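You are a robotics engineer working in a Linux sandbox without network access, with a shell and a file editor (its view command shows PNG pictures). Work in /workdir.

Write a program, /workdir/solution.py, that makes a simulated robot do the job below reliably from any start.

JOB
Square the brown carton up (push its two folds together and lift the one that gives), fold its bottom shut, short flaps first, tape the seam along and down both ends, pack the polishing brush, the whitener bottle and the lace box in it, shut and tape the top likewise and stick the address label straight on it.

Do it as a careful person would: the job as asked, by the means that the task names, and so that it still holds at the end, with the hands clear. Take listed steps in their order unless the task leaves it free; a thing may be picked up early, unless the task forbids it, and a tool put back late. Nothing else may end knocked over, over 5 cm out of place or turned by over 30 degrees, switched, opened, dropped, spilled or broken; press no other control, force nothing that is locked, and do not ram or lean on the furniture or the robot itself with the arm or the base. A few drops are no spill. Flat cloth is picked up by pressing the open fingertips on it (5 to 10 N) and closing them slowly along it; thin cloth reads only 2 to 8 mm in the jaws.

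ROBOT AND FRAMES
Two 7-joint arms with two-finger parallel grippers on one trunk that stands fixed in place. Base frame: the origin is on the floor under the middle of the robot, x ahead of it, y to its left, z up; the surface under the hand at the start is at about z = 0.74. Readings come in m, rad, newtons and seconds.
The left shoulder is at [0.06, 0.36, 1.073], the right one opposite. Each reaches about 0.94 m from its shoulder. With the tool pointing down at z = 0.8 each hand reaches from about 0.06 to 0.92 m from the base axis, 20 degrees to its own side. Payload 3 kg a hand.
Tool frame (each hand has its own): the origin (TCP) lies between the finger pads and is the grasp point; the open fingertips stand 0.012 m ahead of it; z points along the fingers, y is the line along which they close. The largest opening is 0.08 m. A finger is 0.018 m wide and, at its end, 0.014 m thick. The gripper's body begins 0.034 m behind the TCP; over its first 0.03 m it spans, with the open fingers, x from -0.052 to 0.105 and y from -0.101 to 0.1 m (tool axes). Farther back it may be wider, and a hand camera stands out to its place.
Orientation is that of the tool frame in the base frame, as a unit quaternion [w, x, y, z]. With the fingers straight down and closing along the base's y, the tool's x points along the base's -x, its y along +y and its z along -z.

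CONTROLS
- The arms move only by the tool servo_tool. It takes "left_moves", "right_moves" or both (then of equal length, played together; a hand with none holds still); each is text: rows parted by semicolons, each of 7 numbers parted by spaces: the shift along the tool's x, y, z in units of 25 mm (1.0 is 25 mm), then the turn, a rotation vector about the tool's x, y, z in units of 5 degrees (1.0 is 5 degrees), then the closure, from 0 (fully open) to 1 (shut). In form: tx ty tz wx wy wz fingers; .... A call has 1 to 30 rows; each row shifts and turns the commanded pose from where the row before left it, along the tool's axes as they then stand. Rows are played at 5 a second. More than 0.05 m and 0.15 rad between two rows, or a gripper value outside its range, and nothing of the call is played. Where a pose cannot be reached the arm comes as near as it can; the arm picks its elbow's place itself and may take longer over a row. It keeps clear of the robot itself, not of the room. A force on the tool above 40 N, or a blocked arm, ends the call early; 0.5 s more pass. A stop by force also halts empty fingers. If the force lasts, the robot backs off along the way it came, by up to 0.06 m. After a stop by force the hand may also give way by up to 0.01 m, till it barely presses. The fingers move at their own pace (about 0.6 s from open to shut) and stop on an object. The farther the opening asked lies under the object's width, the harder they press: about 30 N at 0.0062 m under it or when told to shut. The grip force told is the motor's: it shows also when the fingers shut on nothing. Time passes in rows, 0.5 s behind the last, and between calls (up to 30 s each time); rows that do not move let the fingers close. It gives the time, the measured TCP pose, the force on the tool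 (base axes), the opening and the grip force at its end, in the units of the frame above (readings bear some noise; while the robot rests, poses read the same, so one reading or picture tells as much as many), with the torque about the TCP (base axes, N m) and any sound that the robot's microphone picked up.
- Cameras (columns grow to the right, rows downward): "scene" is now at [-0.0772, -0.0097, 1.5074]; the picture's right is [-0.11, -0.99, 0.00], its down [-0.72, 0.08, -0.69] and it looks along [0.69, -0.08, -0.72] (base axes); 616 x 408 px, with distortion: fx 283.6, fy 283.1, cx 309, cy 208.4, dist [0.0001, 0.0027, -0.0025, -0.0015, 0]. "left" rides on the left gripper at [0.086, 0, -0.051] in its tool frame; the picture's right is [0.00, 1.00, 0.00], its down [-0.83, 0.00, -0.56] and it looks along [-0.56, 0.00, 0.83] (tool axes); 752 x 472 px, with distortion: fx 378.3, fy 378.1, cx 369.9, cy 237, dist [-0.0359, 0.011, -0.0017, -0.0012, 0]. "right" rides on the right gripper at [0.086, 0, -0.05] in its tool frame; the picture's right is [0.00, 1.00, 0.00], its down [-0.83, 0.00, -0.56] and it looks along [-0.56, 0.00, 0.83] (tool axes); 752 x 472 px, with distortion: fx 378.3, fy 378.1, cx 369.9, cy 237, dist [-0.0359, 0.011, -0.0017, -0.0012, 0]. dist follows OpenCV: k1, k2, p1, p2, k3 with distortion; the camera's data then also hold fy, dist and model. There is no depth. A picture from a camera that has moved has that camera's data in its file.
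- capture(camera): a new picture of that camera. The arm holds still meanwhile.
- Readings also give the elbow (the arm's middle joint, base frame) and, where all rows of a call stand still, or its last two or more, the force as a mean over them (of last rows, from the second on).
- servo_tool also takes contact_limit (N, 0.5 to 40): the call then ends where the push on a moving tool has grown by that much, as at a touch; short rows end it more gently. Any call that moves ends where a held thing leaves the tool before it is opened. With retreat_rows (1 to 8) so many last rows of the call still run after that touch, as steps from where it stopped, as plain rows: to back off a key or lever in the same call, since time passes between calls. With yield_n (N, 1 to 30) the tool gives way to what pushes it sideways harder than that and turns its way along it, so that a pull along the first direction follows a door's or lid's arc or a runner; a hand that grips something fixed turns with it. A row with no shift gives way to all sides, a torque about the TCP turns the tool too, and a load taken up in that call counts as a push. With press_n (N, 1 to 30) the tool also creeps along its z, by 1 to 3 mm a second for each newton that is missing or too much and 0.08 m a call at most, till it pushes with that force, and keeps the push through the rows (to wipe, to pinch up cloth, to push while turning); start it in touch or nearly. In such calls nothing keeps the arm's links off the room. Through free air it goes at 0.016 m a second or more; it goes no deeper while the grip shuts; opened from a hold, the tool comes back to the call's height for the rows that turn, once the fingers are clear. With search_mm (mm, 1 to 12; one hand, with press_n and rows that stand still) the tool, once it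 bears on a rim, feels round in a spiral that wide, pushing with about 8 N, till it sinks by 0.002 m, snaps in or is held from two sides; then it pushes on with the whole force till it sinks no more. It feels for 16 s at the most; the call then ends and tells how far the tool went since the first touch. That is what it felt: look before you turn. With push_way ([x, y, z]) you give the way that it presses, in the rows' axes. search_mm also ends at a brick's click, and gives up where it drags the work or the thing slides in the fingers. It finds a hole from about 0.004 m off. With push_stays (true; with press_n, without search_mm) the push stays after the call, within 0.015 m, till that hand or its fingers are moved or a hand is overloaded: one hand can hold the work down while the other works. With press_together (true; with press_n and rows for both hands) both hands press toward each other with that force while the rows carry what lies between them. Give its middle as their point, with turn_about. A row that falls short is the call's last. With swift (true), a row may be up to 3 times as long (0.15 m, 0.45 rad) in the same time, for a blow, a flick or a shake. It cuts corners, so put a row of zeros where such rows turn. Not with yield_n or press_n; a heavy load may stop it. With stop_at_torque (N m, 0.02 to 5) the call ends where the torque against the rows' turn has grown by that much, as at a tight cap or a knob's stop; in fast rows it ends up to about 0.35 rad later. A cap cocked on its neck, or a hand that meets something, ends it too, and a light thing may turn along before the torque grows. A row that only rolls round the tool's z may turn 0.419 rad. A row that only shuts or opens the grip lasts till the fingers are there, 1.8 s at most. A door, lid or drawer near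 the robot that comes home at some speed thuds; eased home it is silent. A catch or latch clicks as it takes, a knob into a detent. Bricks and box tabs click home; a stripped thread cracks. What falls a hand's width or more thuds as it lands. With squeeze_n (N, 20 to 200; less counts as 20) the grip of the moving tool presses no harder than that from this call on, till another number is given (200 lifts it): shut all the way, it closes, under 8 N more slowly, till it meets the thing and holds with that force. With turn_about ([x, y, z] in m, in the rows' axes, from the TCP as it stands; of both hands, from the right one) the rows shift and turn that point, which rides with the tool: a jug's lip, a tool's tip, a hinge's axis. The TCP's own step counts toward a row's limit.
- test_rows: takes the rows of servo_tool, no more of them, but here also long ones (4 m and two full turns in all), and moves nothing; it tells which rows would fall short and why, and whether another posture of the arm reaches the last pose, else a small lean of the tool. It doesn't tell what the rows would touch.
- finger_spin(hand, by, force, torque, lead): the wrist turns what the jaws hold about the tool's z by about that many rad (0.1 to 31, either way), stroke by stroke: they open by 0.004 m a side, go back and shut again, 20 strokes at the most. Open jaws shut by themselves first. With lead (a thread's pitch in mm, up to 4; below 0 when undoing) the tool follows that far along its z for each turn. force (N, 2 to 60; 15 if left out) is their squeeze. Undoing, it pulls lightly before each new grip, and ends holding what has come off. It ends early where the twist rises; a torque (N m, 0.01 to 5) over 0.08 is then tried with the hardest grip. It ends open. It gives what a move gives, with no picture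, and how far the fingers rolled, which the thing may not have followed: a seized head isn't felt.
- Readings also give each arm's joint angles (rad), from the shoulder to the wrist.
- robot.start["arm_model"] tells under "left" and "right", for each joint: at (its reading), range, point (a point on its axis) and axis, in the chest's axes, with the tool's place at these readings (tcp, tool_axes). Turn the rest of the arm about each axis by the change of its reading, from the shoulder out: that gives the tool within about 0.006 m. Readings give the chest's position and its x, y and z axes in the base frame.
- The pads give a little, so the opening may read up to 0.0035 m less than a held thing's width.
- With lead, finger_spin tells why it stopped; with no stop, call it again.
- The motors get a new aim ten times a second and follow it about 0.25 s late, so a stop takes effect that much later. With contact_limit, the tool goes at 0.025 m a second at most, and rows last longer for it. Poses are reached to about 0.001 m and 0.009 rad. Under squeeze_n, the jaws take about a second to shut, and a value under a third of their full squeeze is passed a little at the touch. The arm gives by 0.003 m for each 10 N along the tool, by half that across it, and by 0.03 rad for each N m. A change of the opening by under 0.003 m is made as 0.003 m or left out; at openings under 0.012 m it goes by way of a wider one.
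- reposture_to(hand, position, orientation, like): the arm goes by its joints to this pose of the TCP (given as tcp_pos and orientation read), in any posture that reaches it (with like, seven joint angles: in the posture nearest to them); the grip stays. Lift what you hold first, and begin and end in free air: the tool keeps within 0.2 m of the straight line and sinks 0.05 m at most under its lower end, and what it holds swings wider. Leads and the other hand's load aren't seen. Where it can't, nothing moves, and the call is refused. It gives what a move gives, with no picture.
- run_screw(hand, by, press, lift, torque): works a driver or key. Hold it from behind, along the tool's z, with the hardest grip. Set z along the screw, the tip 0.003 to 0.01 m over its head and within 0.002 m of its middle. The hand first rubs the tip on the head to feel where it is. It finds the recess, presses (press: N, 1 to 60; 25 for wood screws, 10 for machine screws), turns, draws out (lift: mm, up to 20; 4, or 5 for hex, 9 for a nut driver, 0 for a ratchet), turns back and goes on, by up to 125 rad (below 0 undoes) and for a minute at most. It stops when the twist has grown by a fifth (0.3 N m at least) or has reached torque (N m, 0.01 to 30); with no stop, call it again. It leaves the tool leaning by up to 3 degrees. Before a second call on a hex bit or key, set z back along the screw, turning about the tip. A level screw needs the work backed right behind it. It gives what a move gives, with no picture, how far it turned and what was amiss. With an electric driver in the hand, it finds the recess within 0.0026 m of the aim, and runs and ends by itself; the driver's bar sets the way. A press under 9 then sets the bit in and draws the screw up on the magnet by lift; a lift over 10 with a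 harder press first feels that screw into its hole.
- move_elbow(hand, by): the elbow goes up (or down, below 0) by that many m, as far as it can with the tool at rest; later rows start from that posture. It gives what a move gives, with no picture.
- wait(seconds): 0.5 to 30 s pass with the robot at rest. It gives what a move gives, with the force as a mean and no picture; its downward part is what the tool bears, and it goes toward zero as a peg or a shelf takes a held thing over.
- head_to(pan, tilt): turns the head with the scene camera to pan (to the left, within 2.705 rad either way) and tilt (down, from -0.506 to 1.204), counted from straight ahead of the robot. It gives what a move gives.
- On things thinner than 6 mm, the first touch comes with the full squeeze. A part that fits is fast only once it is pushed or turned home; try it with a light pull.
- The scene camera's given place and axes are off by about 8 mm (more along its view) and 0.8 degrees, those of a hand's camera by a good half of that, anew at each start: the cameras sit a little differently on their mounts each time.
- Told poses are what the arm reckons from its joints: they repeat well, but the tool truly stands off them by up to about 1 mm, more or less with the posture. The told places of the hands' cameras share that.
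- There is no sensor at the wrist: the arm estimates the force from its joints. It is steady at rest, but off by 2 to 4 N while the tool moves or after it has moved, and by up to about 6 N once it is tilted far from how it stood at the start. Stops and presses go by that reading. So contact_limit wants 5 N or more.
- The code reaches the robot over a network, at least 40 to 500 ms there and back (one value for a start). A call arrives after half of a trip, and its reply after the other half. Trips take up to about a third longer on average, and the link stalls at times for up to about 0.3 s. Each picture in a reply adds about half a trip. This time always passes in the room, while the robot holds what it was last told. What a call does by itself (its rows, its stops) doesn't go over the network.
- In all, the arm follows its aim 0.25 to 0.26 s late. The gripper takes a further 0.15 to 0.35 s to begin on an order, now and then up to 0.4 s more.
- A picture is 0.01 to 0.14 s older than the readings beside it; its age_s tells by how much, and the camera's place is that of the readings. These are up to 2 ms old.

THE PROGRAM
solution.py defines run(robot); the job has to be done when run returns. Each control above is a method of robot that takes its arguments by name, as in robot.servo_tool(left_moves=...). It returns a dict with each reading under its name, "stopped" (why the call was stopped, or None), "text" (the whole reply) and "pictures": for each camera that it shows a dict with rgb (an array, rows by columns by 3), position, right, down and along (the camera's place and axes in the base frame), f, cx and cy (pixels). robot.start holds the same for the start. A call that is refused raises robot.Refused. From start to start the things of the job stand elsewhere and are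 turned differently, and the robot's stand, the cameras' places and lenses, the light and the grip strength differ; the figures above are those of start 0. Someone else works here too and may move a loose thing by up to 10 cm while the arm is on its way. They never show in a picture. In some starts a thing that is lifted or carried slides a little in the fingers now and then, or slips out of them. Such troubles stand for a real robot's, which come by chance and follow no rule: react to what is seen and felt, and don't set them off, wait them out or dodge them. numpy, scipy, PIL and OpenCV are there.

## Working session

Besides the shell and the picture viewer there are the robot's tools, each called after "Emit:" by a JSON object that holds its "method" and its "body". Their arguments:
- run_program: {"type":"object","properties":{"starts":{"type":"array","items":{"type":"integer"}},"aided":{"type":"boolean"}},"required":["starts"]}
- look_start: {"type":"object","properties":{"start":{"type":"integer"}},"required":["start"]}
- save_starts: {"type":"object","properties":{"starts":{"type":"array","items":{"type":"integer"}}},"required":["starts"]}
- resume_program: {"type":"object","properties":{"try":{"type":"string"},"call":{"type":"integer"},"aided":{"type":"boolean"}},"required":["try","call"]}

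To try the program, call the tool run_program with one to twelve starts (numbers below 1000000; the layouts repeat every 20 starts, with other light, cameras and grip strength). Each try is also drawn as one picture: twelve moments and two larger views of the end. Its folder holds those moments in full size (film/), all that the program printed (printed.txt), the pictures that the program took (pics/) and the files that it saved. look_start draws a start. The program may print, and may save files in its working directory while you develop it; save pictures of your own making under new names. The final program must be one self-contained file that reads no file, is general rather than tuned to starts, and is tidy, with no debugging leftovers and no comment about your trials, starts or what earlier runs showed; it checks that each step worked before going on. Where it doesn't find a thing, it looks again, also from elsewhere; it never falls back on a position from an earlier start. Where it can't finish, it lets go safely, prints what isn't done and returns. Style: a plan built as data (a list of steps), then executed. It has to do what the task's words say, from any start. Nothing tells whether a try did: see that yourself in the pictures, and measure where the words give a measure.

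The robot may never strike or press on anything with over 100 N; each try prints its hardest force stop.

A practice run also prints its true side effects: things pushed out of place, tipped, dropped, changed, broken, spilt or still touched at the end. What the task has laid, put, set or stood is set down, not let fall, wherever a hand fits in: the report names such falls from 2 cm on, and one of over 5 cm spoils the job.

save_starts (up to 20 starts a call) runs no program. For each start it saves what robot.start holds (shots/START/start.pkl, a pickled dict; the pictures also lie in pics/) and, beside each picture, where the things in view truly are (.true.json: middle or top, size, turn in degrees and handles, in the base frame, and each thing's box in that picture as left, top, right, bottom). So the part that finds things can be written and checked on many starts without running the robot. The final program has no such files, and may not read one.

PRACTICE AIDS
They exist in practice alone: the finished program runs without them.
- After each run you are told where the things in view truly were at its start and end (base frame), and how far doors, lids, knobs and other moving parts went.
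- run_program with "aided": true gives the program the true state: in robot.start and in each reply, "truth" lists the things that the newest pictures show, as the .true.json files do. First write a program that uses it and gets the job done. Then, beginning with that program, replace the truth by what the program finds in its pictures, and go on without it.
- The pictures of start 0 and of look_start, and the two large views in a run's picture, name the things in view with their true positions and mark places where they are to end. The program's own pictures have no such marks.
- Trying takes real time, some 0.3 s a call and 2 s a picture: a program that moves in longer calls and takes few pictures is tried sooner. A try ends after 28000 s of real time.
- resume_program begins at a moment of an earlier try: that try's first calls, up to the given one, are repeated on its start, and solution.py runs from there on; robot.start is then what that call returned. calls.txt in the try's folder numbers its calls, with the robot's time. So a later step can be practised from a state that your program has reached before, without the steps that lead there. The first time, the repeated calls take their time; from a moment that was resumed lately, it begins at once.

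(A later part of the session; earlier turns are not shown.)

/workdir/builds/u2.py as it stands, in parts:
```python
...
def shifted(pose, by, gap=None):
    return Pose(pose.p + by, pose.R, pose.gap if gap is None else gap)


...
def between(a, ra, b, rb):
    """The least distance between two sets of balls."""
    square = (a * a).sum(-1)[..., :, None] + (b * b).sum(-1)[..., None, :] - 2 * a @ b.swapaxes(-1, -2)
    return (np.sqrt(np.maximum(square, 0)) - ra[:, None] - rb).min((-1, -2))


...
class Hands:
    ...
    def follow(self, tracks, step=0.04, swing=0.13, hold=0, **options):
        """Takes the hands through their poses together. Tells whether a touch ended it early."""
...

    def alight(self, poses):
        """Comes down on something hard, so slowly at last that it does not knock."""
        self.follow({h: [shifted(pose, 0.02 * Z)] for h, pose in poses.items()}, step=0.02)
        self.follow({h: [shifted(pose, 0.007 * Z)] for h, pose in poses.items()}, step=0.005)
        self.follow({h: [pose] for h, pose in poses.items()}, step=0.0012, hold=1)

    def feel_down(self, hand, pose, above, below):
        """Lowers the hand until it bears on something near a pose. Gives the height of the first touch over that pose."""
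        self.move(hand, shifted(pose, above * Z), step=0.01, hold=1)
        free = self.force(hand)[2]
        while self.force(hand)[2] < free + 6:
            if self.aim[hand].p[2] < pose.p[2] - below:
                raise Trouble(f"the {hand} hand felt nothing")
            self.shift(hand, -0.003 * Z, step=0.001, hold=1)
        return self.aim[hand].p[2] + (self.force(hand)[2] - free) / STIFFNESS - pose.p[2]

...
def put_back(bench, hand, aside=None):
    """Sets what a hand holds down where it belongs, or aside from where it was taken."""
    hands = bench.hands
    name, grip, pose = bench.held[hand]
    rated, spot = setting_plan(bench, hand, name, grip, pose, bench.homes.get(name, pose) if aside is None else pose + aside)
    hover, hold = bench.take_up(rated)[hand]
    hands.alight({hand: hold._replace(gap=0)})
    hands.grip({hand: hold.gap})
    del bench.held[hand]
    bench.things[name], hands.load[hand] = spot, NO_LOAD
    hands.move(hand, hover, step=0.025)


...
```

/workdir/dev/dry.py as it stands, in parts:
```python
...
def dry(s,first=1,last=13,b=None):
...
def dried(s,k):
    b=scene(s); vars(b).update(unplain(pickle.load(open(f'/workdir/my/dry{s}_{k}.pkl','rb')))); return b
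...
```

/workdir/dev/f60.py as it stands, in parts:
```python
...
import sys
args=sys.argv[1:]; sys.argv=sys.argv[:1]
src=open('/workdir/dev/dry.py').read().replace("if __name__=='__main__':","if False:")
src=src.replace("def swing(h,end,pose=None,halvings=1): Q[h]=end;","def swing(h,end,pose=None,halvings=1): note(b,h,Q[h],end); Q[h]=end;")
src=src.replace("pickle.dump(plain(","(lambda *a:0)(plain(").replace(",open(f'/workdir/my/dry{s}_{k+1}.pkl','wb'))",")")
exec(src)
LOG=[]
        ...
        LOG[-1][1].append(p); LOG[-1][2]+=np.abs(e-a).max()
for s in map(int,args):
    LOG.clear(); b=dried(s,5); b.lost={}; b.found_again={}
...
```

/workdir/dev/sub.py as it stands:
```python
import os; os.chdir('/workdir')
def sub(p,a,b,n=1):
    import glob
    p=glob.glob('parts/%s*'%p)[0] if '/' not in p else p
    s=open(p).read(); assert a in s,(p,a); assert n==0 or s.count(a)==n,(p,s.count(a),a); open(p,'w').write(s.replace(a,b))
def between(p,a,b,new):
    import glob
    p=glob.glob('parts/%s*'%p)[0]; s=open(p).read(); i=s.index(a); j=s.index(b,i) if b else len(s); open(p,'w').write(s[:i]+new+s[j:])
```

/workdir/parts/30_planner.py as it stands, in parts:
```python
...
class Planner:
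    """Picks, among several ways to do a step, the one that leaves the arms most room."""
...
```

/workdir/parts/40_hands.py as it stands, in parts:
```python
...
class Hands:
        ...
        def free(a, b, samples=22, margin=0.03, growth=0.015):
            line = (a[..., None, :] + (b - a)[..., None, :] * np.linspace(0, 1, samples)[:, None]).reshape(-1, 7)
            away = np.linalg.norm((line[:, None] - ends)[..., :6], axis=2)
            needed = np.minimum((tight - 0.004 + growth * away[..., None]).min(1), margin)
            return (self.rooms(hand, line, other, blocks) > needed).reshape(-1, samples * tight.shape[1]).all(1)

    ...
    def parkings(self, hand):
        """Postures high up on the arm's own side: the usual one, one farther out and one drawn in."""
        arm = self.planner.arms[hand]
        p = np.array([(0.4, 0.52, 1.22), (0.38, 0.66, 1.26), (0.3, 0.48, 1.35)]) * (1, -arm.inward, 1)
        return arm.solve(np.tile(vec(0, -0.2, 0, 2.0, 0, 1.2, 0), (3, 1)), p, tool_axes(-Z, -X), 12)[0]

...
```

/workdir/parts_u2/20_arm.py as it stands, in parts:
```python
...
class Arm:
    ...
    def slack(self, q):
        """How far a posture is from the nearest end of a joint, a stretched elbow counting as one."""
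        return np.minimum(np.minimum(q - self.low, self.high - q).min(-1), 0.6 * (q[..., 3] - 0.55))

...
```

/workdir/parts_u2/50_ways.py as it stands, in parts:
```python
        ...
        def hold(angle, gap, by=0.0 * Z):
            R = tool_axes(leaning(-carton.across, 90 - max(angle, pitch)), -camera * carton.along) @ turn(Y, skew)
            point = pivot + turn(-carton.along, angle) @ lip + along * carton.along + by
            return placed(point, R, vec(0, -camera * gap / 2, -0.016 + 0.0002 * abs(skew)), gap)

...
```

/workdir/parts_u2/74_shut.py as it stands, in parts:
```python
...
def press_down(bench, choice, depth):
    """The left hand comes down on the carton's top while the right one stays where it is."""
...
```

```bash
cd /workdir && python3 - <<'E'
exec(open('/workdir/dev/sub.py').read())
between('40','    def alight(self, poses):','    def feel_down','''    def alight(self, poses, **options):
        """Comes down on something hard, so slowly at last that it does not knock."""
        self.follow({h: [shifted(pose, 0.03 * Z)] for h, pose in poses.items()}, step=0.02)
        if not self.follow({h: [shifted(pose, 0.007 * Z)] for h, pose in poses.items()}, step=0.005, **options):
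            self.follow({h: [pose] for h, pose in poses.items()}, step=0.0012, hold=1, **options)

''')
sub('71','hands.alight({hand: hold._replace(gap=0)})','hands.alight({hand: hold._replace(gap=0)}, contact_limit=15)')
E
grep -n "def opening_ways" -A22 parts/50_ways.py | head -40; grep -n "def dragging_ways\|def with_hover" -A10 parts/*.py | head -40; cat make.sh; ./make.sh; cp solution.py builds/u3.py; diff builds/u2.py solution.py; python3 -m pyflakes solution.py 2>&1 | head; awk 'length>130' solution.py | wc -l
```

```text
33:def opening_ways(carton, hand):
34-    """The fingertips' edges push the two folds together; the right one follows its fold up and back."""
35-    outward, lean = (-carton.along, 6) if hand == "left" else (carton.along, 8)
36-    R = tool_axes(leaning(outward, lean), -carton.along)
37-    poses = []
38-    for k, shear in enumerate((2, 2, 5, 8, 14, 21, 30, 40, 50, 60, 70, 80, 89, 75, 60, 45, 35, 25, 25)):
39-        squeeze = np.interp(k, (0, 1, 3, 6, 17, 18), (-0.012, 0.007, 0.0055, 0.001, 0.001, -0.011))
40-        fold = np.interp(shear, (2, 90), (0, 0.02)) - (LENGTH + WIDTH) / 2
41-        if hand == "left":
42-            stop = max(CARD * sin(shear), (CARD - 0.0612 * cos(shear)) / sin(shear) + 0.0368)
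43-            along, up = fold - stop + squeeze, np.interp(k, (6, 9), (0.003, 0.006))
44-        else:
45-            along, up = fold + LENGTH + WIDTH * cos(shear) - squeeze, 0.003 + WIDTH * sin(shear)
46-        edge = vec(-0.009 if hand == "left" else 0.009, 0, TIP)
47-        poses.append(placed(carton.middle + along * carton.along + (TABLE + up) * Z, R, edge, 0.0))
48-    return [Way(with_hover(poses, 0.11))]
49-
50-
51-def standing_ways(carton, goal):
52-    """One finger hooks under the upper layer's near flap; the hand tips the tube up, pinches it, lifts it and sets it down."""
53-    span = HEIGHT + 2 * FLAP
54-    pivot = carton.middle + carton.across * span / 2 + TABLE * Z
55-    lip = -carton.across * span + (CARD + WIDTH * sin(carton.shear)) * Z
parts/50_ways.py:10:def with_hover(poses, height, gap=None):
parts/50_ways.py-11-    """The poses, begun and ended from above."""
parts/50_ways.py-12-    return [shifted(poses[0], height * Z, gap), *poses, shifted(poses[-1], height * Z, gap)]
parts/50_ways.py-13-
parts/50_ways.py-14-
parts/50_ways.py-15-def glide(first, last, steps):
parts/50_ways.py-16-    """Cartons evenly spaced from after the first up to the last."""
parts/50_ways.py-17-    return [first.with_numbers(first.numbers() + (last.numbers() - first.numbers()) * k / steps)
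parts/50_ways.py-18-            for k in range(1, steps + 1)]
parts/50_ways.py-19-
parts/50_ways.py-20-
parts/50_ways.py:21:def dragging_ways(path, hand=None):
parts/50_ways.py-22-    """Fingertips press on the flat carton and draw it along: each hand's near its own end, or one hand's in the middle."""
parts/50_ways.py-23-    end = {"left": -1, "right": 1, None: 0}[hand]
parts/50_ways.py-24-    ways = []
parts/50_ways.py-25-    for yaw, inward, nearer in itertools.product(range(0, 360, 45), (0, 0.05), (0, 0.07)):
parts/50_ways.py-26-        poses = [placed(c.middle + (0.14 * end - inward * (end or 1)) * c.along - nearer * c.across
parts/50_ways.py-27-                        + (TABLE + 0.008 + 0.002 * end) * Z, tool_axes(-Z, heading(c.yaw + yaw)), TIP * Z, 0.0 if end else OPEN)
parts/50_ways.py-28-                 for c in path]
parts/50_ways.py-29-        ways.append(Way(with_hover(poses, 0.08), cost=2 * math.hypot(inward, nearer)))
parts/50_ways.py-30-    return ways
parts/50_ways.py-31-
#!/bin/sh
# usage: make.sh extra...   concatenates parts and extras into solution.py
cd /workdir && cat parts/[0-8]*.py "$@" > solution.py && python3 -m py_compile solution.py
327a328,349
>     def shortened(self, hand, path, free):
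>         """The chain of postures, bent so that what the hand carries takes a short way and does not stray over the floor."""
>         def detour(chains):
>             steps = np.diff(chains, axis=1)
>             q = chains[:, :-1, None] + steps[:, :, None] * np.linspace(0, 1, 8)[:, None]
>             p = self.arms[hand].forward(q.reshape(-1, 7))[2].reshape(len(chains), -1, 3)
>             astray = p[0, [0, -1], 0].min() - p[..., 0].min(1)
>             return (np.linalg.norm(np.diff(p, axis=1), axis=2).sum(1) + 2 * astray
>                     + 0.04 * np.linalg.norm(steps, axis=2).sum(1))
> 
>         chain = np.array(path)
>         for spread, k in itertools.product(np.geomspace(0.3, 0.05, 14), range(1, len(path) - 1)):
>             tries = np.repeat(chain[None], 80, 0)
>             tries[1:, k] += (self.random.normal(0, spread, (79, 7))
>                              + self.random.uniform(0, spread, (79, 1)) * (chain[k - 1] + chain[k + 1] - 2 * chain[k]))
>             lengths = detour(tries)
>             better = tries[[i for i in np.argsort(lengths) if lengths[i] < lengths[0]][:16]]
>             before, bent, after = better[:, k - 1:k + 2].swapaxes(0, 1)
>             good = (self.arms[hand].slack(bent) > 0.12) & free(before, bent) & free(bent, after)
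>             chain = better[good][0] if good.any() else chain
>         return list(chain)
> 
482c504
<     def alight(self, poses):
---
>     def alight(self, poses, **options):
484,486c506,508
<         self.follow({h: [shifted(pose, 0.02 * Z)] for h, pose in poses.items()}, step=0.02)
<         self.follow({h: [shifted(pose, 0.007 * Z)] for h, pose in poses.items()}, step=0.005)
<         self.follow({h: [pose] for h, pose in poses.items()}, step=0.0012, hold=1)
---
>         self.follow({h: [shifted(pose, 0.03 * Z)] for h, pose in poses.items()}, step=0.02)
>         if not self.follow({h: [shifted(pose, 0.007 * Z)] for h, pose in poses.items()}, step=0.005, **options):
>             self.follow({h: [pose] for h, pose in poses.items()}, step=0.0012, hold=1, **options)
529c551
<         def free(a, b, samples=22):
---
>         def free(a, b, samples=22, margin=0.03, growth=0.015):
532c554
<             needed = np.minimum((tight - 0.004 + 0.015 * away[..., None]).min(1), 0.03)
---
>             needed = np.minimum((tight - 0.004 + growth * away[..., None]).min(1), margin)
540c562,565
<         return path and [path[k] for k in stops[1:]]
---
>         path = path and [path[k] for k in stops]
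>         if path and self.load[hand] is not NO_LOAD:
>             path = self.planner.shortened(hand, path, partial(free, margin=0.04, growth=0.1))
>         return path and path[1:]
1792c1817
<     hands.alight({hand: hold._replace(gap=0)})
---
>     hands.alight({hand: hold._replace(gap=0)}, contact_limit=15)
python3.13: No module named pyflakes
0
```

```bash
cd /workdir && cat > dev/f61.py <<'E'
import sys
args=sys.argv[1:]; sys.argv=sys.argv[:1]
s=open('/workdir/dev/f60.py').read().split("for s in map(int,args):")[0].replace("args=sys.argv[1:]; sys.argv=sys.argv[:1]","")
s=s.replace("exec(src)","src=src.replace('def press_down(bench,choice):','def press_down(bench,choice,depth=0):').replace('H.rehearse=lambda t:None;','H.rehearse=lambda t:None; H.heard=lambda s:True;')\nexec(src)")
exec(s)
# empty candidates
b=dried(0,5); H=b.hands; q=H.parkings('right')
_sh=Planner.shortened
def sh(self,hand,path,free):
    e=np.zeros((0,7)); assert (free(e,e)&(self.arms[hand].slack(e)>0)).shape==(0,)
    t=time.process_time(); r=_sh(self,hand,path,free); T.append(time.process_time()-t); return r
Planner.shortened=sh; T=[]
for s in map(int,args):
  for a,e in ((3,4),(9,11)):
    LOG.clear(); b=dried(s,a); b.lost={}; b.found_again={}
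    dry(s,a,e,b)
    for key,P,q,C in LOG:
        n=len(P); P=np.concatenate(P); d=np.linalg.norm(np.diff(P,axis=0),axis=1); C=np.concatenate(C)
        print('    %-16s %-5s legs %d joint %.1f len %.2f zmax %.2f x-edge %.2f clear %.3f'%(*key,n,q,d.sum(),P[:,2].max(),P[:,0].min()-b.edge,C.min()))
print('cpu',max(T))
E
(python3 dev/f61.py 0 3 > my/a.txt 2>&1 &  python3 dev/f61.py 11 16 > my/b.txt 2>&1; wait); cat my/a.txt my/b.txt | cut -c1-200 | tail -40
```

```text
0 OK 3s |3 ['the tape gun cannot be led over the carton'] 0.6
    tape gun         right legs 4 joint 3.8 len 1.62 zmax 1.15 x-edge -0.05 clear 0.037
0 OK 10s |9 1.1 |10 0.7
    tape gun         right legs 4 joint 3.2 len 1.57 zmax 1.07 x-edge -0.07 clear 0.037
    address label    left  legs 2 joint 3.6 len 0.25 zmax 1.02 x-edge 0.15 clear 0.040
3 OK 3s |3 0.9
    tape gun         right legs 5 joint 6.0 len 1.59 zmax 1.15 x-edge -0.02 clear 0.037
3 OK 9s |9 0.6 |10 0.7
    tape gun         right legs 5 joint 5.7 len 1.74 zmax 1.07 x-edge -0.02 clear 0.037
    address label    left  legs 1 joint 0.8 len 0.25 zmax 0.99 x-edge 0.14 clear 0.058
cpu 0.9144855929999984
11 OK 2s |3 0.8
    tape gun         right legs 4 joint 4.4 len 1.76 zmax 1.15 x-edge -0.07 clear 0.037
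11 OK 79s |9 1.0 |10 @(0.52 -0.20 -10) 72s 0.7
    tape gun         right legs 4 joint 4.1 len 1.69 zmax 1.07 x-edge -0.07 clear 0.037
    address label    left  legs 3 joint 1.1 len 0.37 zmax 0.99 x-edge 0.12 clear 0.033
16 OK 3s |3 1.1
    tape gun         right legs 5 joint 6.6 len 1.70 zmax 1.15 x-edge 0.06 clear 0.037
16 OK 10s |9 0.8 |10 0.7
    tape gun         right legs 5 joint 4.2 len 1.25 zmax 1.07 x-edge 0.00 clear 0.037
    address label    left  legs 2 joint 3.3 len 0.46 zmax 1.03 x-edge 0.19 clear 0.040
cpu 0.8980892250000068
```

```bash
cd /workdir; cmp solution.py builds/u3.py
```

```text
(no output)
```

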